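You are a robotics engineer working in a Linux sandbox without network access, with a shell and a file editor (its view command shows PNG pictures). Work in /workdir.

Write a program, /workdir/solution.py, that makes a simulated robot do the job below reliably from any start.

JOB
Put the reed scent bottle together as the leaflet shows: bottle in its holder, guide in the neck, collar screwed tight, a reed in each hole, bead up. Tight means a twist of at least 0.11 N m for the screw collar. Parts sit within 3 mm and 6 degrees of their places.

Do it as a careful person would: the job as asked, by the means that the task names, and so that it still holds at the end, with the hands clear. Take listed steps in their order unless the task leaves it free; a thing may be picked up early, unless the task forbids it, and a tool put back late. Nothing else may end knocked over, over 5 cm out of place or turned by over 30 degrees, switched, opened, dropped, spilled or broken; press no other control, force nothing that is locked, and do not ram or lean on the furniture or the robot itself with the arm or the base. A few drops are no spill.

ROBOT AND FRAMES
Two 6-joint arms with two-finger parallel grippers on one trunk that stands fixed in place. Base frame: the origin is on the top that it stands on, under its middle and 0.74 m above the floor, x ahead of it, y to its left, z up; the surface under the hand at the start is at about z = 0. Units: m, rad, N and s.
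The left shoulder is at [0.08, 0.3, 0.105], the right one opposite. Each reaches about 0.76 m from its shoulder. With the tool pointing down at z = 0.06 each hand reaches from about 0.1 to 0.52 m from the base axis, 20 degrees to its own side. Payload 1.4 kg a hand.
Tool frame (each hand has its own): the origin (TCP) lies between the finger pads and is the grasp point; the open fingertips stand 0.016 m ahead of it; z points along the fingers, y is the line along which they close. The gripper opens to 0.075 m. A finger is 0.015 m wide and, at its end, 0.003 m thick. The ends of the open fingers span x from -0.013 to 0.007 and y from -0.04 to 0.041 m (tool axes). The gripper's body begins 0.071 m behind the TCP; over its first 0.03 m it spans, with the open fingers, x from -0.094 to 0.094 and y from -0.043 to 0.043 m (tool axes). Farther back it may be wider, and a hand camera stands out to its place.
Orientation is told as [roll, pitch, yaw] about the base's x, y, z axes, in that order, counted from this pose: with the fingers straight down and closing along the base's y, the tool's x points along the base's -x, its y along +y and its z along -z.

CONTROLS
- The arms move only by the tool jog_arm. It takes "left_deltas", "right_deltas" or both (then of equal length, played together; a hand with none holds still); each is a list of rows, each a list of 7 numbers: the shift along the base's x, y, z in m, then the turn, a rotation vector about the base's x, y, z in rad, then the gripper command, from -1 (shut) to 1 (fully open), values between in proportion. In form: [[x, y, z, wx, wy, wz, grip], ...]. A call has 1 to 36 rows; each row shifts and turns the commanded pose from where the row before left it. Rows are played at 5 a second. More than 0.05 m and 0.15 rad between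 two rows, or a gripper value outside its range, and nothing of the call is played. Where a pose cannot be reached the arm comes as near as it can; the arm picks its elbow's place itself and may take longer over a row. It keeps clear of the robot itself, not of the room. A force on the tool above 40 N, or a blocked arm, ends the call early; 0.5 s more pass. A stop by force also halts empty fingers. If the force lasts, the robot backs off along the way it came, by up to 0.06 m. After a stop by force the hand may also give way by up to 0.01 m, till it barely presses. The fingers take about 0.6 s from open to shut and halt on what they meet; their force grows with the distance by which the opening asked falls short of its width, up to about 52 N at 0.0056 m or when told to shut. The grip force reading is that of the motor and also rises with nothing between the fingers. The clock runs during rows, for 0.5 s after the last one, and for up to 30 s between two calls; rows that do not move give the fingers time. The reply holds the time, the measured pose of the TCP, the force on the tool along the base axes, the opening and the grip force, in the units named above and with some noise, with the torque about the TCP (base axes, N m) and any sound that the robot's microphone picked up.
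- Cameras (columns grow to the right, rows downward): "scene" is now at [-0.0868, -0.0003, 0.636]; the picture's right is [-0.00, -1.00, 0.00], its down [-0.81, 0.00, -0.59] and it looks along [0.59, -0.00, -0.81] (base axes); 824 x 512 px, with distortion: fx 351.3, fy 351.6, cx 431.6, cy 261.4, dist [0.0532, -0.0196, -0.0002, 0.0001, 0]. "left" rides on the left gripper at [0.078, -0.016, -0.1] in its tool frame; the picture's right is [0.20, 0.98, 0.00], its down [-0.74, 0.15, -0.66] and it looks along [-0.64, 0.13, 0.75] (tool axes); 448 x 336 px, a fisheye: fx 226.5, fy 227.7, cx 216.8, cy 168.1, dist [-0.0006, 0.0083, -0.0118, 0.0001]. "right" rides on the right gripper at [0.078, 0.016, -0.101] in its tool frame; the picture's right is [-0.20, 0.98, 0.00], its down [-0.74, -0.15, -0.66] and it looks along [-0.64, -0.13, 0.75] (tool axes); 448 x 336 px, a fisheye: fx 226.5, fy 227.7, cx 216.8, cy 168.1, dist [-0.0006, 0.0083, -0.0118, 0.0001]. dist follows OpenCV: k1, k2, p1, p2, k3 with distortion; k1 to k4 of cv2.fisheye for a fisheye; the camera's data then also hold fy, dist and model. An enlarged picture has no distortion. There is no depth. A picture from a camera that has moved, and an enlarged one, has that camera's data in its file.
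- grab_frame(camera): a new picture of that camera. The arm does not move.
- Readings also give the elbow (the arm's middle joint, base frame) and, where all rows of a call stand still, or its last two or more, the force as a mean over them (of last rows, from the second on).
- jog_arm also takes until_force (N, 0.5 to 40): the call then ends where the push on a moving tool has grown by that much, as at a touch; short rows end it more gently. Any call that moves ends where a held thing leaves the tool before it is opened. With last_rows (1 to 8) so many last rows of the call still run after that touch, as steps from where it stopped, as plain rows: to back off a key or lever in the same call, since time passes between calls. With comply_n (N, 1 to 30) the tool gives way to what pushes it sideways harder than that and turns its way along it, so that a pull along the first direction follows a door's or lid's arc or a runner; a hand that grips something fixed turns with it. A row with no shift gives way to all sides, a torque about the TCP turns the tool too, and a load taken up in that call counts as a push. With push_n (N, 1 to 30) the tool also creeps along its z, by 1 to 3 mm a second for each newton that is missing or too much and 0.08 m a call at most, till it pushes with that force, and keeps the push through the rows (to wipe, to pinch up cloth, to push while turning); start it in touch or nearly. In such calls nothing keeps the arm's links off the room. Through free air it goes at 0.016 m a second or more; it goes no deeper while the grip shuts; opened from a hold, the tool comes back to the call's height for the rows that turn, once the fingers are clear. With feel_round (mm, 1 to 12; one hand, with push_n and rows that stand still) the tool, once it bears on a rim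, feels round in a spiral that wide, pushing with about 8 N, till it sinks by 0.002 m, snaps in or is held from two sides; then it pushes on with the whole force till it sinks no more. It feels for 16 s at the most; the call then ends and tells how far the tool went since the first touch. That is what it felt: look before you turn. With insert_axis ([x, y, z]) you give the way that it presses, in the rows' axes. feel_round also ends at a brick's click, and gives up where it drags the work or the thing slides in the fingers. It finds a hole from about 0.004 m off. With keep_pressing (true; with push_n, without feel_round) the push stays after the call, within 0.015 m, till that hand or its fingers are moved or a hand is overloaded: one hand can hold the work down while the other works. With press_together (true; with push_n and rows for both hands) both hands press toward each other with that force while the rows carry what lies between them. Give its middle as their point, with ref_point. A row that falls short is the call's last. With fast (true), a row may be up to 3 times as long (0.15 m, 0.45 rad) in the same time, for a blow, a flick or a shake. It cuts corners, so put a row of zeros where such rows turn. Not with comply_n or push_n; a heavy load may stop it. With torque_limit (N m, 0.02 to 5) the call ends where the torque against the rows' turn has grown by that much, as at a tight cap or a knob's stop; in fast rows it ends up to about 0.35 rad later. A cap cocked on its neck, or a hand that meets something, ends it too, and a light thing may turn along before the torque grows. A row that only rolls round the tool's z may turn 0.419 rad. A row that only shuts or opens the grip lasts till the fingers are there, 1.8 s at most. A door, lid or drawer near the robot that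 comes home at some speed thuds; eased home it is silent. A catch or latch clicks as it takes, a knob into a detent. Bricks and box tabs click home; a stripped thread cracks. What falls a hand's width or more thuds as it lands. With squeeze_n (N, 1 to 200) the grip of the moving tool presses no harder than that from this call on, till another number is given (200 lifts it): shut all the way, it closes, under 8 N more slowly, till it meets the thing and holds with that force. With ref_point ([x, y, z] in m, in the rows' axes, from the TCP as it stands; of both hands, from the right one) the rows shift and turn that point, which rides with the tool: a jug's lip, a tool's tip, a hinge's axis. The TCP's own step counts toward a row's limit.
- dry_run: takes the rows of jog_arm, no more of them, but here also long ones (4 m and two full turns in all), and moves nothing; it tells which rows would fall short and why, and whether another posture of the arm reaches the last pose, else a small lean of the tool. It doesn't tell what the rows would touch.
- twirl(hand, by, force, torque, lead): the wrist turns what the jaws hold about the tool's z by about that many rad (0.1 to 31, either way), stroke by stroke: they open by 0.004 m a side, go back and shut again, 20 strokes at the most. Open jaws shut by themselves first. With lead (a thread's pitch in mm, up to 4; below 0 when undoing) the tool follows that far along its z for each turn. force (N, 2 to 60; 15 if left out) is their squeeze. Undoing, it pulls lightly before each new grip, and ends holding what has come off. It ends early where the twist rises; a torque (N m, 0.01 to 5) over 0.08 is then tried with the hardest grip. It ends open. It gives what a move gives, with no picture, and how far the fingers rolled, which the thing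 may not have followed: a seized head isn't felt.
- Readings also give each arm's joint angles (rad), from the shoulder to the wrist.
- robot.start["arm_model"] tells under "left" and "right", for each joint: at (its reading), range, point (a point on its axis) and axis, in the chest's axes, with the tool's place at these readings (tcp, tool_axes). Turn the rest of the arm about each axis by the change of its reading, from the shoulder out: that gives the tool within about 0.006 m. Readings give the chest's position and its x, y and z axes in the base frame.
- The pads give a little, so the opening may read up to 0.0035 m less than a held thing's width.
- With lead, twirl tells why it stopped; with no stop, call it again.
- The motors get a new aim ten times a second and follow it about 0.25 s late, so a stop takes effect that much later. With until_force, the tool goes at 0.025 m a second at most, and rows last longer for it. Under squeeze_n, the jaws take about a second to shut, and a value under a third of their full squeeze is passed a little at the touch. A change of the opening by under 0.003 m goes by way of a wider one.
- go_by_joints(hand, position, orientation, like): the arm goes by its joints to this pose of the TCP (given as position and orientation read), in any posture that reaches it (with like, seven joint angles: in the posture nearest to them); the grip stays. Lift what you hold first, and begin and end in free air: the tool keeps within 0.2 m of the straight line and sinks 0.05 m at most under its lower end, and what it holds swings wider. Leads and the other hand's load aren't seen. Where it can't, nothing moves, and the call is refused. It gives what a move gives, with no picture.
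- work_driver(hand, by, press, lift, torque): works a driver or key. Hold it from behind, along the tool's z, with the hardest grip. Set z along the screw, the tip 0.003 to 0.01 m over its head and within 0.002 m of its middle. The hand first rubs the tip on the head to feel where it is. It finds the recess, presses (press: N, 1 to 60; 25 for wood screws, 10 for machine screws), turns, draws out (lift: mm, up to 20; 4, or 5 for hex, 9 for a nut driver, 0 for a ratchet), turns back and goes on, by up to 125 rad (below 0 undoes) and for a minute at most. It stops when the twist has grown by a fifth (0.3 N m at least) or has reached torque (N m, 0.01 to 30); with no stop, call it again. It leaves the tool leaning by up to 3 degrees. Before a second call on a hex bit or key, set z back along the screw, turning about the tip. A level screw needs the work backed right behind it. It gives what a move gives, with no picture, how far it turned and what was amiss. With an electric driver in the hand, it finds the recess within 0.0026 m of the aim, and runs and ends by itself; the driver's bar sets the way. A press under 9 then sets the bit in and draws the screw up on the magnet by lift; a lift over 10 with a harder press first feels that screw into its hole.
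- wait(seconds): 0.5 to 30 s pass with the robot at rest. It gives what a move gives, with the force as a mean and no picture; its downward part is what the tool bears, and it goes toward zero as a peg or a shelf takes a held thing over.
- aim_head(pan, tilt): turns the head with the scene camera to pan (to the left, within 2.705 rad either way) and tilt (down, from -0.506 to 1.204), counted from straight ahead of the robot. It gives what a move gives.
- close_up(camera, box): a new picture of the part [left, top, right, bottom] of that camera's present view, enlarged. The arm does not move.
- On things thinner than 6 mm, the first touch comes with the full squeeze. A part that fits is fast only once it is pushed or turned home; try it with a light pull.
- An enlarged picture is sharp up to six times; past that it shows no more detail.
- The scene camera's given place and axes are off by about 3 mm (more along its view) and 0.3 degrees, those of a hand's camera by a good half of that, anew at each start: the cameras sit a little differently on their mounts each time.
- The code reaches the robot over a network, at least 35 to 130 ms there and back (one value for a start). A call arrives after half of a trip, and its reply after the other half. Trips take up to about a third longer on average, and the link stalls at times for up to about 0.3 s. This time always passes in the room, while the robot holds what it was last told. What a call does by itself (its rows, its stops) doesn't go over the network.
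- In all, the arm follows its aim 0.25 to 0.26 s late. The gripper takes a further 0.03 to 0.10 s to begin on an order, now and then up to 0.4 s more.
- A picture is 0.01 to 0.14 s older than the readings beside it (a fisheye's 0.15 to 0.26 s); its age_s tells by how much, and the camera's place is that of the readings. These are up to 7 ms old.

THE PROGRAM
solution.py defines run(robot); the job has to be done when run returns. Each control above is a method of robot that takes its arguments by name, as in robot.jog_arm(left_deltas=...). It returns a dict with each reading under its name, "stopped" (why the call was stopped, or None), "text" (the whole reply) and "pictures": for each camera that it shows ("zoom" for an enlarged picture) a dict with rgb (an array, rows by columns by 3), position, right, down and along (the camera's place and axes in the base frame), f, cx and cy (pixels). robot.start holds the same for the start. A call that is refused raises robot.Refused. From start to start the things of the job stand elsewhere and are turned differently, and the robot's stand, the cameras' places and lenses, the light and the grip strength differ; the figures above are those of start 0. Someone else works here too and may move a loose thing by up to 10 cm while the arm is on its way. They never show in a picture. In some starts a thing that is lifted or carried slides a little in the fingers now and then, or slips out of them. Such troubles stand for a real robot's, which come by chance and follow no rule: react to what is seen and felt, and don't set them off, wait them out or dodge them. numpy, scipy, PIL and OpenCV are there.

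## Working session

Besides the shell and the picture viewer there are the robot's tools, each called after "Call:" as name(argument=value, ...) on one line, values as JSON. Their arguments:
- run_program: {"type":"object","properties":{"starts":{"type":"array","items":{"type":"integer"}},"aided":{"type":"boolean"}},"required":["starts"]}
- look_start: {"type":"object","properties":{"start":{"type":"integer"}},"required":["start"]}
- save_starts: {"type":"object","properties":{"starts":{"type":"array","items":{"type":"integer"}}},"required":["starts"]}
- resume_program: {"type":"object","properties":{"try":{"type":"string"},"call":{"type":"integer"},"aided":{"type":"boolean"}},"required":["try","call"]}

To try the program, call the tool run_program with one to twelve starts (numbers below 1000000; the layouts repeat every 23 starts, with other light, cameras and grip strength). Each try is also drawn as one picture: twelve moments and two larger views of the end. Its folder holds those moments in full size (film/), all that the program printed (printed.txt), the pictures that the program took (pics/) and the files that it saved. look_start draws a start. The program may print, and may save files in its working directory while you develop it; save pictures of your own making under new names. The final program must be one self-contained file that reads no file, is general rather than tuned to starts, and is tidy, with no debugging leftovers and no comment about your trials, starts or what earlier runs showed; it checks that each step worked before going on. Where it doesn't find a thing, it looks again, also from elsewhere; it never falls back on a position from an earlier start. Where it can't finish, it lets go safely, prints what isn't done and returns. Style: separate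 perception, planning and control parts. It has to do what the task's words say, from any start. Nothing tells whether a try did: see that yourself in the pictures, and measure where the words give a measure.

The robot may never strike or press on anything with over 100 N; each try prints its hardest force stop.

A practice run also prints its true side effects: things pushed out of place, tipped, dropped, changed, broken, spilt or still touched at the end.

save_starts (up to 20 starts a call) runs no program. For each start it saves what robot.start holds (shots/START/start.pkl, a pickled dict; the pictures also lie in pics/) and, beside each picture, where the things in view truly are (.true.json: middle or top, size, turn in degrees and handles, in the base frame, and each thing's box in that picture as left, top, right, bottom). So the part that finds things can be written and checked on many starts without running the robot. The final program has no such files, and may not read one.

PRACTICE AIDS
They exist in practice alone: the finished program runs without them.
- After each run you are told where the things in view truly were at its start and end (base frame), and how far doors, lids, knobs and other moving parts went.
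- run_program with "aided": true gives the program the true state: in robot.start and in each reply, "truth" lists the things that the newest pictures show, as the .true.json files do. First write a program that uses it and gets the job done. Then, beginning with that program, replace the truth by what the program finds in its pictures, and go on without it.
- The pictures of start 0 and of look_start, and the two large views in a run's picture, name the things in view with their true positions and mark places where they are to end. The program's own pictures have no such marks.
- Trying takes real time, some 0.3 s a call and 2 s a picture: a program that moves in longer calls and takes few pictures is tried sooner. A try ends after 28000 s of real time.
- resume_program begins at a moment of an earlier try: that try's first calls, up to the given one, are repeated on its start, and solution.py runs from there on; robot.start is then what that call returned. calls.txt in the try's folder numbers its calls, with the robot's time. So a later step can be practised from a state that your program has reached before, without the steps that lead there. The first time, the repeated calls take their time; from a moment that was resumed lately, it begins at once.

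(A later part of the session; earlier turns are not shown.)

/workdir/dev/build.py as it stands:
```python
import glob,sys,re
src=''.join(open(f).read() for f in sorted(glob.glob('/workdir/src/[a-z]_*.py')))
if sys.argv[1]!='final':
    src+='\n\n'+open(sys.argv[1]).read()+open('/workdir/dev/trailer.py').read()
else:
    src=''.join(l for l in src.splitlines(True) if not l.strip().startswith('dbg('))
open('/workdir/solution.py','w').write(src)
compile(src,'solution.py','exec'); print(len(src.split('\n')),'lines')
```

```bash
cd /workdir; cat src/c_planning.py
```

```text
# =============================================================================
# Planning
# =============================================================================

# Each joint's place in the link before it, and its axis.
JOINT_PLACES = np.array([[0, 0, 0], [0.02, 0, 0], [0, 0, 0.264], [-0.06, 0, 0.245], [0, 0, 0.074], [0, 0, 0]])
JOINT_AXES = np.array([Z, Y, Y, Y, -X, -Z])
LOW = np.array([-2.58, -1.536, 0.42, -1.536, -1.536, -2.059])    # keeps the elbow from going straight
HIGH = np.array([2.58, 2.059, 3.054, 1.536, 1.536, 2.059])
TCP = np.array([0.044, 0, 0.1663])
WIDEST = 0.075
PARKED = np.array([0.8, -0.3, 1.35, 1.3, 0, 0])     # of the left arm; the right one mirrors it
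LEANING = np.array([-0.5, 0.5, 0.6, 1.1, 0, 0])     # lets the head see what the parked arm hides


def balls_along(start, end, radius, count):
    return np.c_[np.linspace(start, end, count), np.full(count, radius)]


# The arm as convex groups of balls (x, y, z, radius), each with the link that carries it; 6 is the tool.
ARM_PARTS = (
    (0, balls_along([0, 0, -0.07], [0.015, 0, 0.0], 0.048, 3)),
    (1, balls_along([0, 0, 0.05], [0, 0, 0.22], 0.04, 5)),
    (2, balls_along([0, 0, 0], [-0.06, 0, 0.05], 0.052, 3)),
    (2, balls_along([-0.06, 0, 0.09], [-0.06, 0, 0.245], 0.04, 5)),
    (3, np.array([[0, 0, 0.037, 0.04], [0, 0, 0.074, 0.04], [-0.045, 0, 0.074, 0.04]])),
    (6, balls_along([-0.044, 0, -0.145], [-0.044, 0, -0.112], 0.035, 2)),
    (6, np.vstack([balls_along([-0.081, y, -0.085], [-0.001, y, -0.085], 0.015, 5) for y in (-0.029, 0, 0.029)])))
# A finger's sections: z, least and greatest x, thickness.
FINGER_SECTIONS = ((0.0135, -0.008, 0.007, 0.003), (0.006, -0.014, 0.008, 0.004), (-0.004, -0.021, 0.008, 0.005),
                   (-0.015, -0.030, 0.009, 0.007), (-0.028, -0.040, 0.010, 0.011), (-0.042, -0.052, 0.011, 0.015),
                   (-0.058, -0.075, 0.012, 0.020))


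def finger_parts(opening):
    """The two fingers, each as a tip and a root."""
    parts = []
    for sign in (1, -1):
        rows = []
        for z, least, greatest, thickness in FINGER_SECTIONS:
            radius, y = max(thickness / 2, 0.0025), sign * (opening + thickness) / 2
            count = 3 if z > -0.01 else 4
            rows.append(balls_along([least + radius, y, z], [greatest - radius, y, z], radius, count))
        parts += [np.vstack(rows[:4]), np.vstack(rows[3:])]
    return parts


class ArmModel:
    """Where an arm and its camera truly are at given joint readings.

    The errors are learnt from pictures by a Kalman filter: offsets of the joints, their bending under
    the arm's weight, their play, and twists of the arm's stand and of the camera on its mount.
    """
    OFFSET, BEND, PLAY, STAND, MOUNT = slice(0, 6), slice(6, 9), slice(9, 15), slice(15, 21), slice(21, 27)
    PLAY_SPREAD = np.array([0.003, 0.002, 0.003, 0.005, 0.005, 0.005])
    UNLOADED = np.array([1, 0, 0, 0, 1, 1])     # joints whose play the arm's weight does not take up

    def __init__(self, sign):
        self.sign = sign
        self.base = np.array([0.06, 0.3 * sign, 0.105])
        self.mount = np.eye(4)
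        self.errors = np.zeros(27)
        self.covariance = np.diag(np.square(np.r_[
            np.full(6, 0.025), 0.03, 0.06, 0.06, self.PLAY_SPREAD,
            0.006, 0.006, 0.002, 0.005, 0.005, 0.005, np.full(3, 0.002), np.full(3, 0.003)]))
        self.last_seen = np.zeros(6)

    def frames(self, joints):
        """The poses of the links and the tool as read, for joint angles of shape (..., 6)."""
        joints = np.asarray(joints)
        steps = np.tile(np.eye(4), (*joints.shape, 1, 1))
        steps[..., :3, :3] = Rotation.from_rotvec(
            (joints[..., None] * JOINT_AXES).reshape(-1, 3)).as_matrix().reshape(*joints.shape, 3, 3)
        steps[..., :3, 3] = JOINT_PLACES
        frames = list(itertools.accumulate(np.moveaxis(steps, -3, 0), np.matmul, initial=pose(self.base)))[1:]
        return np.stack(frames + [frames[-1] @ pose(TCP)], axis=-3)

    def read_tool(self, joints):
        return self.frames(joints)[..., 6, :, :]

    def wrist_out(self, joints):
        """How far the wrist stands out from the axis of the arm's stand."""
        frames = self.frames(joints)
        return ((frames[..., 5, :3, 3] - self.base) * frames[..., 0, :3, 0]).sum(-1)

    def read_joints(self, tool):
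        """The joint angles at which the tool is read to have a pose; past a stop where it is out of reach."""
        wrist = apply(tool, -TCP) - self.base
        turn = azimuth(wrist)
        hand = rot(-turn * Z) @ tool[:3, :3] @ DOWN
        pitch = np.arctan2(hand[0, 2], hand[2, 2])
        out = np.hypot(*wrist[:2]) - JOINT_PLACES[1, 0] + JOINT_PLACES[4, 2] * np.sin(pitch)
        up = wrist[2] + JOINT_PLACES[4, 2] * np.cos(pitch)
        upper, fore = np.linalg.norm(JOINT_PLACES[2:4], axis=1)
        cosine = (out ** 2 + up ** 2 - upper ** 2 - fore ** 2) / (2 * upper * fore)
        bend = np.arccos(np.clip(cosine, -1, 1))
        shoulder = np.arctan2(out, up) - np.arctan2(fore * np.sin(bend), upper + fore * np.cos(bend))
        elbow = bend + np.arctan2(-JOINT_PLACES[3, 0], JOINT_PLACES[3, 2])
        return np.array([turn, shoulder, elbow, pitch + np.pi - shoulder - elbow,
                         -np.arcsin(np.clip(hand[1, 2], -1, 1)), np.arctan2(hand[1, 0], hand[1, 1])])

    def true_frames(self, joints, errors=None):
        errors = self.errors if errors is None else errors
        frames = self.frames(joints)
        outward = np.einsum('...lk,...k->...l', frames[..., :3, 3], frames[..., 0, :3, 0])
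        hand = (outward[..., 5:6] + outward[..., 6:]) / 2
        true = joints + errors[self.OFFSET] + errors[self.PLAY]
        true[..., 1:4] += errors[self.BEND] * (hand - outward[..., 1:4] - [0.3, 0.2, 0.0])
        return twisted(np.eye(4), errors[self.STAND], self.base) @ self.frames(true)

    def tool(self, joints):
        return self.true_frames(joints)[..., 6, :, :]

    def camera_in_tool(self, errors=None):
        errors = self.errors if errors is None else errors
        return twisted(self.mount, errors[self.MOUNT], self.mount[:3, 3])

    def camera(self, joints, errors=None):
        return self.true_frames(joints, errors)[6] @ self.camera_in_tool(errors)

    def joints_for(self, tool, rounds=3):
        """The readings at which the tool truly has a pose, or None where the arm cannot take it."""
        joints = self.read_joints(tool)
        for _ in range(rounds):
            joints = self.read_joints(tool @ inv(self.tool(joints)) @ self.read_tool(joints))
        return joints if leeway(joints) > 0.025 else None

    def raised(self, tool, *lifts):
        """A pose over a given one by the first lift that is in reach, tilted about the line of the fingers if need be."""
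        for lift, tilt in itertools.product(lifts, sorted(np.arange(-0.3, 0.61, 0.1), key=abs)):
            above = shifted(tool, lift * Z) @ pose(rotation=rot(-tilt * Y))
            joints = self.joints_for(above, rounds=1)
            if joints is not None and leeway(joints) > 0.06:
                return above
        raise Trouble('the arm cannot reach that high')

    def _slopes(self, joints, centre):
        camera = self.camera(joints)
        return np.array([twist_between(camera, self.camera(joints, self.errors + step), centre)
                         for step in 1e-5 * np.eye(27)]).T / 1e-5

    def doubt(self, joints, centre):
        """The covariance of the camera's pose, as a twist about a centre."""
        kept = np.ones(27)
        moves = np.abs(joints - self.last_seen)
        kept[self.PLAY] = np.exp(-np.linalg.norm(moves) / 0.4 - np.minimum(moves * self.UNLOADED / 0.02, 0.7))
        self.last_seen = joints
        self.errors = self.errors * kept
        self.covariance = self.covariance * np.outer(kept, kept)
        self.covariance[self.PLAY, self.PLAY] += np.diag(self.PLAY_SPREAD ** 2 * (1 - kept[self.PLAY] ** 2))
        slopes = self._slopes(joints, centre)
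        return slopes @ self.covariance @ slopes.T

    def _learn(self, slopes, miss, before, after):
        """Takes in a fit that moved something by miss and shrank its covariance from before to after."""
        gain = self.covariance @ slopes.T @ np.linalg.inv(before)
        self.errors = self.errors + gain @ miss
        self.covariance = self.covariance - gain @ (before - after) @ gain.T

    def learn_camera(self, joints, fit, prior):
        """Takes in a fit of things that were seen from the camera, with the prior that it had."""
        self._learn(self._slopes(joints, fit.centre), -fit.twist, prior, fit.covariance + 0.002 * prior)

    def learn_mount(self, view, opening):
        """Finds the camera's place on the hand from the fingers in a view given in the tool's frame."""
        prior = np.diag(np.square([0.002] * 3 + [1e-5] * 3))
        fit = fit_edges([view], lambda _, step: finger_edges(opening).moved(step), np.zeros(3), prior)
        if fit.quality > 0.6:
            self._learn(np.eye(27)[self.MOUNT][:3], -fit.twist[:3], prior[:3, :3],
                        fit.covariance[:3, :3] + 0.04 * prior[:3, :3])

    def parts(self, joints, opening, load=None):
        """The arm's groups of balls in the base frame, each of shape (..., n, 4); a held thing comes last."""
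        camera = self.mount[:3, 3] + [0.008, 0, -0.008]
        in_tool = [balls_along([0.03, camera[1], -0.10], camera, 0.022, 3), *finger_parts(opening)]
        if load is not None:
            in_tool.append(np.pad(apply(load.pose, hull_points(load.shape)), ((0, 0), (0, 1))))
        frames = self.true_frames(np.asarray(joints))
        parts = []
        for link, balls in (*ARM_PARTS, *((6, balls) for balls in in_tool)):
            frame = frames[..., link, :3, :]
            centres = np.einsum('...ij,nj->...ni', frame[..., :3], balls[:, :3]) + frame[..., None, :, 3]
            parts.append(np.concatenate([centres, np.broadcast_to(balls[:, 3:], (*centres.shape[:-1], 1))], -1))
        return parts


def leeway(joints):
    """How far the joints are from their nearest stop."""
    return np.minimum(joints - LOW, HIGH - joints).min()


def sight_gap(eye, points, parts):
    """How near the lines from an eye to some points come to groups of balls."""
    balls = np.vstack(parts)
    return (cdist(np.linspace(points, eye, 50)[:-3].reshape(-1, 3), balls[:, :3]) - balls[:, 3]).min()


def share_against(eye, points, parts):
    """The share of some points that an eye sees before or behind groups of balls."""
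    balls, sights = np.vstack(parts), unit(points - eye)
    along = sights @ (balls[:, :3] - eye).T
    beside = np.sqrt(np.maximum(np.square(balls[:, :3] - eye).sum(1) - along ** 2, 0))
    return np.any((beside < balls[:, 3] + 0.01) & (along > balls[:, 3] + 0.04), axis=1).mean()


CHANCE = np.random.default_rng(0)
POLE = Thing(Shape('pole', (Prism(0.065, 0, 0.9),), (None,)), pose((-0.02, 0, 0)))


class Space:
    """The room that an arm has to move in, with its fingers at an opening and perhaps with a load.

    Up to whim is added to each cost by chance, so that a step that is tried again is planned otherwise.
    """
    OVERHANG = 0.06     # past the table's sides
    WRIST_OUT = 0.07    # nearer to the axis of its stand, the wrist does not follow its rows

    def __init__(self, model, things, sides, other_arm, opening, load, whim):
        self.model, self.things, self.opening, self.load, self.whim = model, [POLE, *things], opening, load, whim
        self.sides = sides[0] - self.OVERHANG, sides[1] + self.OVERHANG
        self.floor = 0.0    # the height that the hand has to stay over
        self.other_arm = np.vstack(other_arm[:7] + [part[::3] for part in other_arm[7:]])

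    def gap_to_other_arm(self, joints):
        balls = np.vstack(self.model.parts(joints, self.opening, self.load)[1:])
        return (cdist(balls[:, :3], self.other_arm[:, :3]) - balls[:, 3:] - self.other_arm[:, 3]).min()

    def clearance(self, joints):
        """The least distance to anything, for joint angles of shape (n, 6)."""
        parts = self.model.parts(joints, self.opening, self.load)
        balls, hand = np.concatenate(parts[1:], axis=1), np.concatenate(parts[5:], axis=1)
        gaps = [balls[..., 2], balls[..., 1] - self.sides[0], self.sides[1] - balls[..., 1]]
        gaps += [thing.distance(balls[..., :3]) for thing in self.things]
        gaps.append((cdist(balls[..., :3].reshape(-1, 3), self.other_arm[:, :3]) - self.other_arm[:, 3])
                    .min(1).reshape(balls.shape[:2]))
        own = np.concatenate([parts[0], parts[1][:, :3]], axis=1)[:, None]
        to_own = np.linalg.norm(hand[:, :, None, :3] - own[..., :3], axis=3) - own[..., 3] - hand[:, :, None, 3]
        return np.min([(np.min(gaps, axis=0) - balls[..., 3]).min(1), to_own.min((1, 2)),
                       (hand[..., 2] - hand[..., 3]).min(1) - self.floor,
                       self.model.wrist_out(joints) - self.WRIST_OUT], axis=0)

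    def cost(self, tools, least):
        """What speaks against taking these tool poses one after the other, and the joints at the first."""
        joints = [self.model.joints_for(tool, rounds=1) for tool in tools]
        if any(angles is None for angles in joints):
            return np.inf, None
        room, clearance = min(map(leeway, joints)), self.clearance(np.array(joints)).min()
        if room < 0.07 or clearance < least:
            return np.inf, None
        return (4 * max(0.25 - room, 0) + 60 * max(least + 0.02 - clearance, 0)
                + 0.3 * abs(joints[0][4]) + 0.1 * abs(joints[0][5]) + self.whim * CHANCE.random()), joints[0]

    def _waypoints(self, start, goal, scattered):
        """Postures over the direct way, and some more scattered round those."""
        points = []
        tilts = (0.0,) if self.load is not None else (0.0, 0.5, 1.0)
        for joints in np.linspace(start, goal, 5):
            tool, outward = self.model.read_tool(joints), heading(joints[0])
            for lift, pull, tilt in itertools.product((0, 0.025, 0.06, 0.11, 0.18), (0, 0.06, 0.14, -0.07), tilts):
                twist = np.r_[lift * Z - pull * outward, tilt * np.cross(outward, Z)]
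                points.append(self.model.read_joints(twisted(tool, twist, tool[:3, 3])))
        random = np.random.default_rng(scattered)
        for share in random.uniform(-0.2, 1.2, scattered).clip(0, 1):
            tool = self.model.read_tool(start + share * (goal - start))
            twist = random.normal([0, 0, 0.05, 0, 0, 0], [0.06, 0.06, 0.04] + [0.3 * (self.load is None)] * 2 + [0.4])
            points.append(self.model.read_joints(twisted(tool, twist, tool[:3, 3])))
        return np.array([start, goal] + [point for point in points if leeway(point) > 0.06])

    def _search(self, start, goal, margin, slope, scattered):
        """A way that keeps a margin; from an end that has less, the clearance has to grow at a slope."""
        ends = self.model.tool(np.array([start, goal]))
        at_ends = self.clearance(np.array([start, goal])) - 0.002
        leans = [lean_of(end @ self.load.pose) for end in ends] if self.load is not None else None

        def is_clear(joints):
            tools = self.model.tool(joints)
            away = np.linalg.norm(tools[:, None, :3, 3] - ends[:, :3, 3], axis=2)
            clear = self.clearance(joints) > np.minimum(margin, (at_ends + slope * away).min(1))
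            if leans is not None:
                clear &= (tools @ self.load.pose)[:, 2, 2] > np.cos(max(leans) + 0.2)
            return clear

        def is_open(first, second):
            way = np.linspace(first, second, 3 + int(np.abs(second - first).max() / 0.035))
            return is_clear(way[1::6]).all() and is_clear(way).all()

        if is_open(start, goal):
            return [start, goal]
        points = self._waypoints(start, goal, scattered)
        points = points[np.r_[True, True, is_clear(points[2:])]] if len(points) > 2 else points
        lengths = cdist(*[points * [1, 1, 0.8, 0.5, 0.5, 0.3]] * 2) + 0.15
        queue, came_from, checks = [(0.0, 0.0, 0, 0)], {}, 0
        while queue and checks < 900:
            _, so_far, node, before = heapq.heappop(queue)
            checks += node not in came_from
            if node in came_from or (node and not is_open(points[before], points[node])):
                continue
            came_from[node] = before
            if node == 1:
                way = [1]
                while way[-1]:
                    way.append(came_from[way[-1]])
                return list(points[way[::-1]])
            for after in set(range(len(points))) - set(came_from):
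                length = so_far + lengths[node, after]
                heapq.heappush(queue, (length + 2 * lengths[after, 1] * (after != 1), length, after, node))
        return None

    def path(self, start, goal):
        """A clear way between two postures, as a list of postures; a load stays level."""
        for demands in ((0.032, 0.35, 0), (0.028, 0.15, 0), (0.022, 0.1, 100), (0.014, 0.1, 200)):
            way = self._search(start, goal, *demands)
            dbg('  way', demands, way and len(way)) if way is None or demands[0] < .03 else None
            if way is not None:
                return way
        raise Trouble('there is no clear way for the arm')
```

```bash
cd /workdir; cat src/d_control.py; cat dev/trailer.py; cat dev/lib.py; python3 dev/build.py final; grep -n "dbg" solution.py
```

```text
# =============================================================================
# Control
# =============================================================================

class Hand:
    """One arm with its gripper and its camera.

    Friction holds each joint anywhere within a band round its aim. A moving joint is therefore aimed
    past its goal by half that band, and afterwards at the band's middle, where it stays put while
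    other joints move. Every move scatters the joints that take part, so fine moves use few of them.
    """
    FRICTION = np.array([0.006, 0.017, 0.016, 0.022, 0.021, 0.012])
    SCATTER = 0.002
    SHOULDER = np.eye(6)[1]
    ROWS = 36

    def __init__(self, robot, side):
        self.robot, self.side = robot, side
        self.model = ArmModel(1 if side == 'left' else -1)
        self.camera = Camera(robot, side)
        self._read(robot.start)
        self.aim, self.aim_is_known = self.joints, False
        self.bias, self.friction = np.zeros(6), self.FRICTION.copy()
        self.stuck = np.zeros(6)    # how many times in a row each joint has not followed
        self.command = 1.0
        self.load = None            # the held thing, in the tool's frame
        self.other = None           # the other hand
        self.parked = self.mirrored([0, *PARKED[1:]])

        self.model.mount = self.camera.lens.pose = inv(self.model.read_tool(self.joints)) @ self.camera.lens.pose
        self.model.learn_mount(self.camera.lens, self.opening)

    def _read(self, reply):
        turn = Rotation.from_euler('xyz', reply[f'{self.side}_orientation']).as_matrix() @ DOWN
        self.joints = self.model.read_joints(pose(reply[f'{self.side}_position'], turn))
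        self.opening, self.torque = reply[f'{self.side}_grip_width'], reply[f'{self.side}_wrist_torque']
        return reply

    @property
    def tool(self):
        return self.model.tool(self.joints)

    @property
    def held(self):
        return self.load.moved(self.tool)

    @property
    def fingertip(self):
        """The lowest point of the fingers, midway between them."""
        balls = np.array(self.parts()[-4::2])
        lowest = balls[:, (balls[..., 2] - balls[..., 3]).mean(0).argmin()].mean(0)
        return lowest[:3] - lowest[3] * Z

    def parts(self):
        return self.model.parts(self.joints, self.opening)

    def mirrored(self, posture):
        """This arm's form of a posture of the left arm."""
        return np.where(ArmModel.UNLOADED, self.model.sign, 1) * posture

    @property
    def is_parked(self):
        return np.abs(self.joints - self.parked).max() < 0.1

    def close_up(self, points, margin):
        self.camera.lens.pose = self.model.camera(self.joints)
        self.camera.correction = self.camera.lens.pose @ inv(self.model.read_tool(self.joints) @ self.model.mount)
        return self.camera.close_up(points, margin).hide(self.parts()[-4:])

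    def _jog(self, rows, **options):
        for first in range(0, len(rows), self.ROWS):
            chunk = [[*map(float, row), float(self.command)] for row in rows[first:first + self.ROWS]]
            reply = self._read(self.robot.jog_arm(**{f'{self.side}_deltas': chunk}, **options))
            why = reply['stopped'] or ''
            if why:
                self.lose_aim()
            if self.load and ('left the tool' in why or self.opening < PART_OF[self.load.shape].slimmest):
                lost, self.load = self.load, None
                raise Trouble(f'the {lost.shape.name} has slipped out of the fingers')
            if why:
                raise Trouble(f'the {self.side} arm {why}')

    def lose_aim(self):
        """Notes that the robot has set the arm's aim by itself."""
        self.aim, self.aim_is_known = self.joints + self.bias, False

    def regain_aim(self):
        """In free air, sets the arm's aim to where it stands."""
        if self.aim_is_known:
            return
        tool, sign, aim = self.model.read_tool(self.joints), self.model.sign, self.joints
        like = [-sign * aim[0], aim[1], 0, aim[2], aim[3], sign * aim[4] + np.pi / 2, sign * aim[5]]
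        try:
            self._read(self.robot.go_by_joints(
                hand=self.side, position=tool[:3, 3].tolist(), like=[float(angle) for angle in like],
                orientation=Rotation.from_matrix(tool[:3, :3] @ DOWN).as_euler('xyz').tolist()))
        except self.robot.Refused:
            return
        self.aim, self.aim_is_known = aim, True

    def _aim_at(self, aims):
        aims = np.clip(aims, LOW + 0.003, HIGH - 0.003)
        tools, rows = self.model.read_tool(np.vstack([self.aim, aims])), []
        for start, end in zip(tools, tools[1:]):
            twist = twist_between(start, end, start[:3, 3])
            count = 1 + int(max(np.linalg.norm(twist[:3]) / 0.048, np.linalg.norm(twist[3:]) / 0.145))
            rows += [twist / count] * count
        self.aim = aims[-1]
        self._jog(rows)

    def _drive(self, postures, touching=False, rest=2):
        """Plays one row for each posture. Moves in free air also teach the joints' bias and friction."""
        aims, at, before, bearing = [], self.joints, self.joints, np.zeros(6)
        for posture in postures:
            moves = np.abs(posture - at) > 0.001
            bearing, at = np.where(moves, np.sign(posture - at), bearing), np.where(moves, posture, at)
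            aims.append(np.where(bearing, at + self.bias + bearing * (self.friction + 0.002 * self.stuck), self.aim))
        self._aim_at(aims + aims[-1:] * rest + [np.where(bearing, at + self.bias, self.aim)])
        if self.aim_is_known and np.abs(at - self.joints).max() > 0.12:
            self.lose_aim()
            raise Trouble(f'the {self.side} arm fell short of its goal')
        if self.aim_is_known and not touching:
            stuck = (self.joints - before) * bearing < 0.25 * np.minimum(np.abs(at - before), 0.01)
            miss = np.clip(at - self.joints + 0.002 * bearing * self.stuck, -0.02, 0.02) * np.abs(bearing)
            scatter = np.clip(miss, -0.005, 0.005)
            self.stuck = np.where(bearing, stuck * np.minimum(self.stuck + 1, 2), self.stuck)
            self.bias = np.clip(self.bias + 0.2 * scatter + 0.6 * (miss - scatter), -0.05, 0.05)
            self.friction = np.clip(self.friction + 0.15 * scatter * bearing, 0.4 * self.FRICTION, 1.8 * self.FRICTION)

    def follow(self, way, speed=0.16, touching=False, rest=2):
        """Moves through a list of postures, starting and ending gently."""
        way = np.array([self.joints, *way])
        places = self.model.read_tool(way)[:, :3, 3]
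        lengths = np.maximum(np.linalg.norm(np.diff(places, axis=0), axis=1), 0.3 * np.abs(np.diff(way, axis=0)).max(1))
        along = np.r_[0, np.cumsum(lengths + 1e-9)]
        time = np.linspace(0, 1, 3 + int(6 * along[-1] / speed))[1:]
        share = time - 0.7 * np.sin(2 * np.pi * time) / (2 * np.pi) * np.abs(2 * time - 1)
        self._drive(np.array([np.interp(share * along[-1], along, angles) for angles in way.T]).T, touching, rest)

    def line(self, tool):
        """The postures that take the tool straight to a pose."""
        start = self.tool
        twist = twist_between(start, tool, start[:3, 3])
        count = 1 + int(max(np.linalg.norm(twist[:3]) / 0.012, np.linalg.norm(twist[3:]) / 0.08))
        way = [self.model.joints_for(twisted(start, twist * k / count, start[:3, 3])) for k in range(1, count + 1)]
        if any(posture is None for posture in way):
            raise Trouble(f'the {self.side} arm cannot reach that far')
        return way

    def glide(self, tool, speed=0.06, touching=False):
        self.follow(self.line(tool), speed, touching)

    def swing(self, tool, centre, turn, shift=np.zeros(3), touching=False):
        """Turns the tool from a pose about an upright axis, as a screw turns."""
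        count = 1 + int(abs(turn) / 0.1)
        way = [self.model.joints_for(twisted(tool, np.r_[shift, turn * Z] * k / count, centre)) for k in range(1, count + 1)]
        if any(posture is None for posture in way):
            raise Trouble(f'the {self.side} arm cannot turn that far')
        self.follow(way, 0.2 if touching else 0.25, touching)

    def dipped(self, joints, point, height):
        """The posture at which the shoulder alone has brought a point of the tool's frame to a height."""
        for _ in range(3):
            place = apply(self.model.tool(joints), point)
            lever = (place - self.model.base) @ heading(joints[0]) - JOINT_PLACES[1, 0]
            if lever < 0.08:
                raise Trouble(f'the work is too near the {self.side} shoulder')
            joints = joints + (place[2] - height) / lever * self.SHOULDER
        return joints

    def dip(self, point, height, tries=1):
        """Lowers a point of the tool's frame to a height by the shoulder alone, aiming lower where it stays short."""
        aim = height
        for _ in range(tries):
            self.follow([self.dipped(self.joints, point, aim)], 0.025, touching=True)
            shortfall = apply(self.tool, point)[2] - height
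            if shortfall < 0.002:
                break
            aim -= shortfall

    def line_up(self, tool, point, tolerance, hover=0.0, tries=8):
        """Nudges the arm till the tool has a pose, or hovers so that a dip will give it that pose.

        The tolerance is a twist about a point of the tool's frame. Tells whether any nudge was needed.
        """
        height = apply(tool, point)[2]

        def miss_at(joints):
            there = self.model.tool(self.dipped(joints, point, height) if hover else joints)
            miss = twist_between(there, tool, apply(there, point))
            miss[2] = height + hover - apply(self.model.tool(joints), point)[2]
            return miss / tolerance

        def cost(step):
            return np.square(miss - slopes @ step).sum() + np.square(self.SCATTER * slopes[:, step != 0]).sum()

        for count in range(tries):
            miss = miss_at(self.joints)
            if np.abs(miss).max() < (1 + 0.1 * (count - 1) if count else 1.3):
                return count > 0
            slopes = np.array([miss - miss_at(self.joints + step) for step in 1e-4 * np.eye(6)]).T / 1e-4
            steps = [chosen * np.linalg.lstsq(slopes * chosen, miss, rcond=None)[0]
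                     for chosen in map(np.array, itertools.product((1, 0), repeat=6)) if chosen.any()]
            self._drive(np.linspace(self.joints, self.joints + min(steps, key=cost), 3)[1:], rest=1)
        return True

    def rise(self):
        """Goes straight up and back, which needs no knowledge of the table."""
        tool, axis = self.tool, np.cross(heading(self.joints[0]), Z)
        way = [self.model.read_joints(twisted(tool, np.r_[0.04 * k * Z, 0.24 * k * axis], tool[:3, 3])) for k in range(1, 5)]
        self.follow([joints for joints in way if leeway(joints) > 0] + [np.r_[self.joints[0], PARKED[1:]]])
        self.regain_aim()

    def open_to(self, opening):
        self.command = np.clip(2 * opening / WIDEST - 1, -1, 1)
        self._jog([np.zeros(6)])

    def grip(self, force):
        self.command = -1.0
        self._jog([np.zeros(6)] * 2, squeeze_n=force)


# ---- development only ----
import pickle, time, sys, traceback, os
np.set_printoptions(precision=1, suppress=True, linewidth=200)
_S = dict(n=0, calls=0, clock=0.0, truth={}, job=None)
class _Robot:
    def __init__(s, r): s.r = r; s.start = r.start; s.Refused = r.Refused
    def __getattr__(s, name):
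        f = getattr(s.r, name)
        def g(**k):
            _S['calls'] += 1
            t = time.time(); r = f(**k); _S['wall'] = _S.get('wall', 0) + time.time() - t
            _S['clock'] = r.get('clock', _S['clock']); _S['last'] = r
            if 'truth' in r: _S['truth'] = r['truth']
            snd = [l for l in r.get('text', '').split('\n') if 'sound' in l.lower() or 'hear' in l.lower()]
            if r.get('stopped') or snd: _log(name, 'STOPPED', r.get('stopped'), snd)
            return r
        return g
def _log(*a):
    with open('log.txt', 'a') as f: print('[%d %.0fs]' % (_S['calls'], _S['clock']), *a, file=f)
import builtins
def print(*a, **k):
    builtins.print(*a, **k)
    if 'file' not in k: _log(*a)
    if str(a[0]).startswith('Trouble'): _truth()
def dbg(*a):
    print(*a) if str(a[0]).startswith('Trouble') else _log(*a)
def _truth():
    T = _S['truth']; T = T.get('things', []) if isinstance(T, dict) else T
    _log('   truth', *['%s %s %s %s;' % (t['name'].split()[-1], t['centre'], t.get('yaw'), t.get('tilt', '')) for t in T])
def _overlay(v, edges, scale=1.0):
    im = np.ascontiguousarray((255 * (v.rgb[..., ::-1] / 255.) ** .8).astype(np.uint8))
    if scale != 1: im = cv2.resize(im, None, fx=scale, fy=scale, interpolation=cv2.INTER_CUBIC)
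    if len(edges.points):
        for p, ok in zip(v.project(edges.points), matches(v, edges)):
            cv2.circle(im, tuple(np.int32(((p + .5) * scale - .5) * 16)), 16, (0, 255, 0) if ok else (0, 0, 255), -1, cv2.LINE_AA, 4)
    return im
_fit_things = fit_things
def fit_things(views, things, prior, others=(), search=True):
    fit = _fit_things(views, things, prior, others, search)
    caller = sys._getframe(1).f_code.co_name
    if caller in ('<listcomp>', 'fit_any_yaw') and not np.all(views[0].dist == 0): return fit
    if caller == 'guide_in' and fit.quality > .85:
        _log('  guide q %.2f' % fit.quality, fit.twist * 1000); return fit
    _S['n'] += 1; os.makedirs('dbg', exist_ok=True); name = 'dbg/%03d_%s_%s' % (_S['n'], things[0].shape.name, caller.strip('<>'))
    moved = [Thing(t.shape, fit.moved(t.pose)) for t in things]
    for k, v in enumerate(views): cv2.imwrite(name + '_%d.jpg' % k, _overlay(v, edges_in_view(v, moved, others), 1.0 if v.size[0] > 500 else 1.3))
    light = [dict(rgb=v.rgb, pose=v.pose, focal=v.focal, centre=v.centre, dist=v.dist, fisheye=v.fisheye, table=v.table, hidden=np.packbits(v.hidden)) for v in views]
    pickle.dump((light, [(t.shape.name, t.pose) for t in things], prior, [(t.shape.name, t.pose) for t in others]), open(name + '.pkl', 'wb'))
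    _log('  fit', name[4:], 'q %.2f n %d' % (fit.quality, fit.found), fit.twist * 1000, 'sd', np.sqrt(np.diag(fit.covariance)) * 1000)
    return fit
_line_up = Hand.line_up
def _line_up2(self, tool, point, tolerance, hover=0.0, tries=8):
    def m():
        T = self.model.tool(self.dipped(self.joints, point, apply(tool, point)[2]) if hover else self.joints); return twist_between(T, tool, apply(T, point)) * 1000
    c = _S['calls']; m0 = m(); r = _line_up(self, tool, point, tolerance, hover, tries)
    _log('  line_up', _S['calls'] - c, 'calls', m0, '->', m()); return r
Hand.line_up = _line_up2
_drive = Hand._drive
def _drive2(self, postures, touching=False, rest=2):
    q0 = self.joints; _drive(self, postures, touching, rest)
    with open('moves.txt', 'a') as f: print(_S['calls'], self.side, int(touching), len(postures), 'want', (postures[-1] - q0) * 1000, 'miss', (postures[-1] - self.joints) * 1000, 'bias', self.bias * 1000, 'fr', self.friction * 1000, 'F', _S['last'][self.side + '_ft_force'], file=f)
Hand._drive = _drive2
def _trace(cls, name):
    f = getattr(cls, name)
    def g(self, *a, **k):
        _log(name, *[getattr(getattr(x, 'shape', None), 'name', getattr(x, 'side', '')) for x in a]); return f(self, *a, **k)
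    setattr(cls, name, g)
for _n in TRACED: _trace(Job, _n)
_grip = Hand.grip
def _grip2(self, force): _grip(self, force); _log('  grip width %.1f force %s' % (self.opening * 1000, _S['last'][self.side + '_gripper_force']))
Hand.grip = _grip2
def _holders(job): return [job.observer, job.observer.head, *job.hands] + [h.camera for h in job.hands]
def checkpoint(job, name):
    robot = job.observer.robot; job.troubles = None
    for o in _holders(job): o.robot = None
    class P(pickle.Pickler):
        def persistent_id(s, o):
            if isinstance(o, type) and globals().get(o.__name__) is o and o.__module__ == __name__: return o.__name__
            if isinstance(o, (Shape, Part)):
                for k, v in globals().items():
                    if v is o: return k
    P(open('state_%s.pkl' % name, 'wb')).dump(job)
    for o in _holders(job): o.robot = robot
    job.troubles = Trouble, robot.Refused
    _log('CHECKPOINT', name)
def restore(path, robot):
    class U(pickle.Unpickler):
        def persistent_load(s, k): return globals()[k]
    job = U(open(path, 'rb')).load()
    for o in _holders(job): o.robot = robot
    job.troubles = Trouble, robot.Refused
    return job
_prepare = Job.prepare_reeds
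def _prepare2(self): _prepare(self); checkpoint(self, 'tight')
Job.prepare_reeds = _prepare2
_recover = Job.recover
def _recover2(self):
    _S['rec'] = _S.get('rec', 0) + 1
    if _S['rec'] < 4: checkpoint(self, 'rec%d' % _S['rec'])
    _recover(self)
Job.recover = _recover2
_report = Job.report
def _report2(self):
    if GUIDE in self.world.things: self.observer.from_head(self.world[GUIDE].hull, .1)
    _truth(); _report(self)
Job.report = _report2
_run = run
def run(robot):
    t0 = time.time(); robot = _Robot(robot)
    try: MAIN(robot)
    except Exception: traceback.print_exc(file=sys.stdout)
    _log('end; wall %.0f s, of it in calls %.0f s' % (time.time() - t0, _S.get('wall', 0)))
def _light(v): return dict(rgb=v.rgb, pose=v.pose, focal=v.focal, centre=v.centre, dist=v.dist, fisheye=v.fisheye, table=v.table, hidden=np.packbits(v.hidden))
_fit_stem = fit_stem
def fit_stem(views, reed, prior, others, earlier=(None, None), pivot=BEAD_MIDDLE, tip_shows=False):
    fit = _fit_stem(views, reed, prior, others, earlier, pivot, tip_shows)
    _S['n'] += 1; os.makedirs('dbg', exist_ok=True); name = 'dbg/%03d_stem_%s' % (_S['n'], sys._getframe(1).f_code.co_name)
    moved = Thing(REED, fit.moved(reed.pose))
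    for k, v in enumerate(views): cv2.imwrite(name + '_%d.jpg' % k, _overlay(v, edges_in_view(v, [moved], others)[::2], 1.0 if v.size[0] > 500 else 1.3))
    pickle.dump(([_light(v) for v in views], [(reed.shape.name, reed.pose)], prior, [(t.shape.name, t.pose) for t in others]), open(name + '.pkl', 'wb'))
    _log('  stem', name[4:], 'q %.2f n %d' % (fit.quality, fit.found), fit.twist * 1000, 'sd', np.sqrt(np.diag(fit.covariance)) * 1000, 'tip', (moved.position - reed.position) * 1000)
    return fit
import glob, sys, pickle, json, time
import numpy as np
np.set_printoptions(precision=2,suppress=True,linewidth=200)
sys.path.insert(0,'/workdir/dev')
from mont import mont
open('/workdir/dev/sol.py','w').write(''.join(open(f).read() for f in sorted(glob.glob('/workdir/src/[a-z]_*.py'))))
from sol import *
import sol
sol.dbg=lambda *a:None
NAMES={'bottle holder':HOLDER,'diffuser bottle':BOTTLE,'reed guide':GUIDE,'screw collar':COLLAR,'reed rack':RACK}
STARTS=list(range(27))+[28,29,31]
def truth_of(i):
    th={}
    for j in (i,i%23,i%23+23):
      for c in ('scene','left','right'):
        try:
            for x in json.load(open(f'/workdir/shots/{j}/pics/000_{c}.true.json'))['things']: th.setdefault(x['name'],x)
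        except FileNotFoundError: pass
    return th
def true_thing(t): return Thing(NAMES[t['name']],upright(np.array(t['centre'])*[1,1,0],np.radians(t['yaw']+(36 if t['name']=='reed guide' else 0))))
def overlay(v,edges=None,scale=1,im=None,gamma=.7):
    if im is None: im=cv2.resize(np.ascontiguousarray((255*(v.rgb[...,::-1]/255.)**gamma).astype(np.uint8)),None,fx=scale,fy=scale,interpolation=cv2.INTER_CUBIC)
    if edges is not None and len(edges.points):
        n,o,s=nearest_edges(v,edges,2.0,True)
        for p,oo,ss in zip(v.project(edges.points),o,s):
            cv2.circle(im,tuple(np.int32(((p+.5)*scale-.5)*16)),13,(0,255,0) if ss>.035 and abs(oo)<.7 else (0,0,255),-1,cv2.LINE_AA,4)
    return im
SH={s.name:s for s in (HOLDER,BOTTLE,GUIDE,COLLAR,RACK,REED,LEAFLET)}
def view_of(d):
    P=d['pose']; pic=dict(rgb=d['rgb'],position=P[:3,3],right=P[:3,0],down=P[:3,1],along=P[:3,2],f=d['focal'][0],fy=d['focal'][1],cx=d['centre'][0]+.5,cy=d['centre'][1]+.5,dist=d.get('dist',np.zeros(5)),model='fisheye' if d.get('fisheye') else None)
    v=View(pic,d.get('table'))
    if 'hidden' in d: v.hidden=np.unpackbits(d['hidden'])[:v.hidden.size].reshape(v.hidden.shape)
    return v
def load_fit(f):
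    vs,th,prior,others=pickle.load(open(f,'rb'))
    return [view_of(d) for d in vs],[Thing(SH[n],T) for n,T in th],prior,[Thing(SH[n],T) for n,T in others]
def load_pic(f):
    j=json.load(open(f[:-4]+'.json')); j['rgb']=cv2.imread(f)[...,::-1]; return j
def restore(path,robot=None):
    class U(pickle.Unpickler):
        def persistent_load(s,k): return getattr(sol,k)
    job=U(open(path,'rb')).load()
    for o in [job.observer,job.observer.head,*job.hands]+[h.camera for h in job.hands]: o.robot=robot
    job.troubles=(Trouble,)
    return job
2507 lines
```

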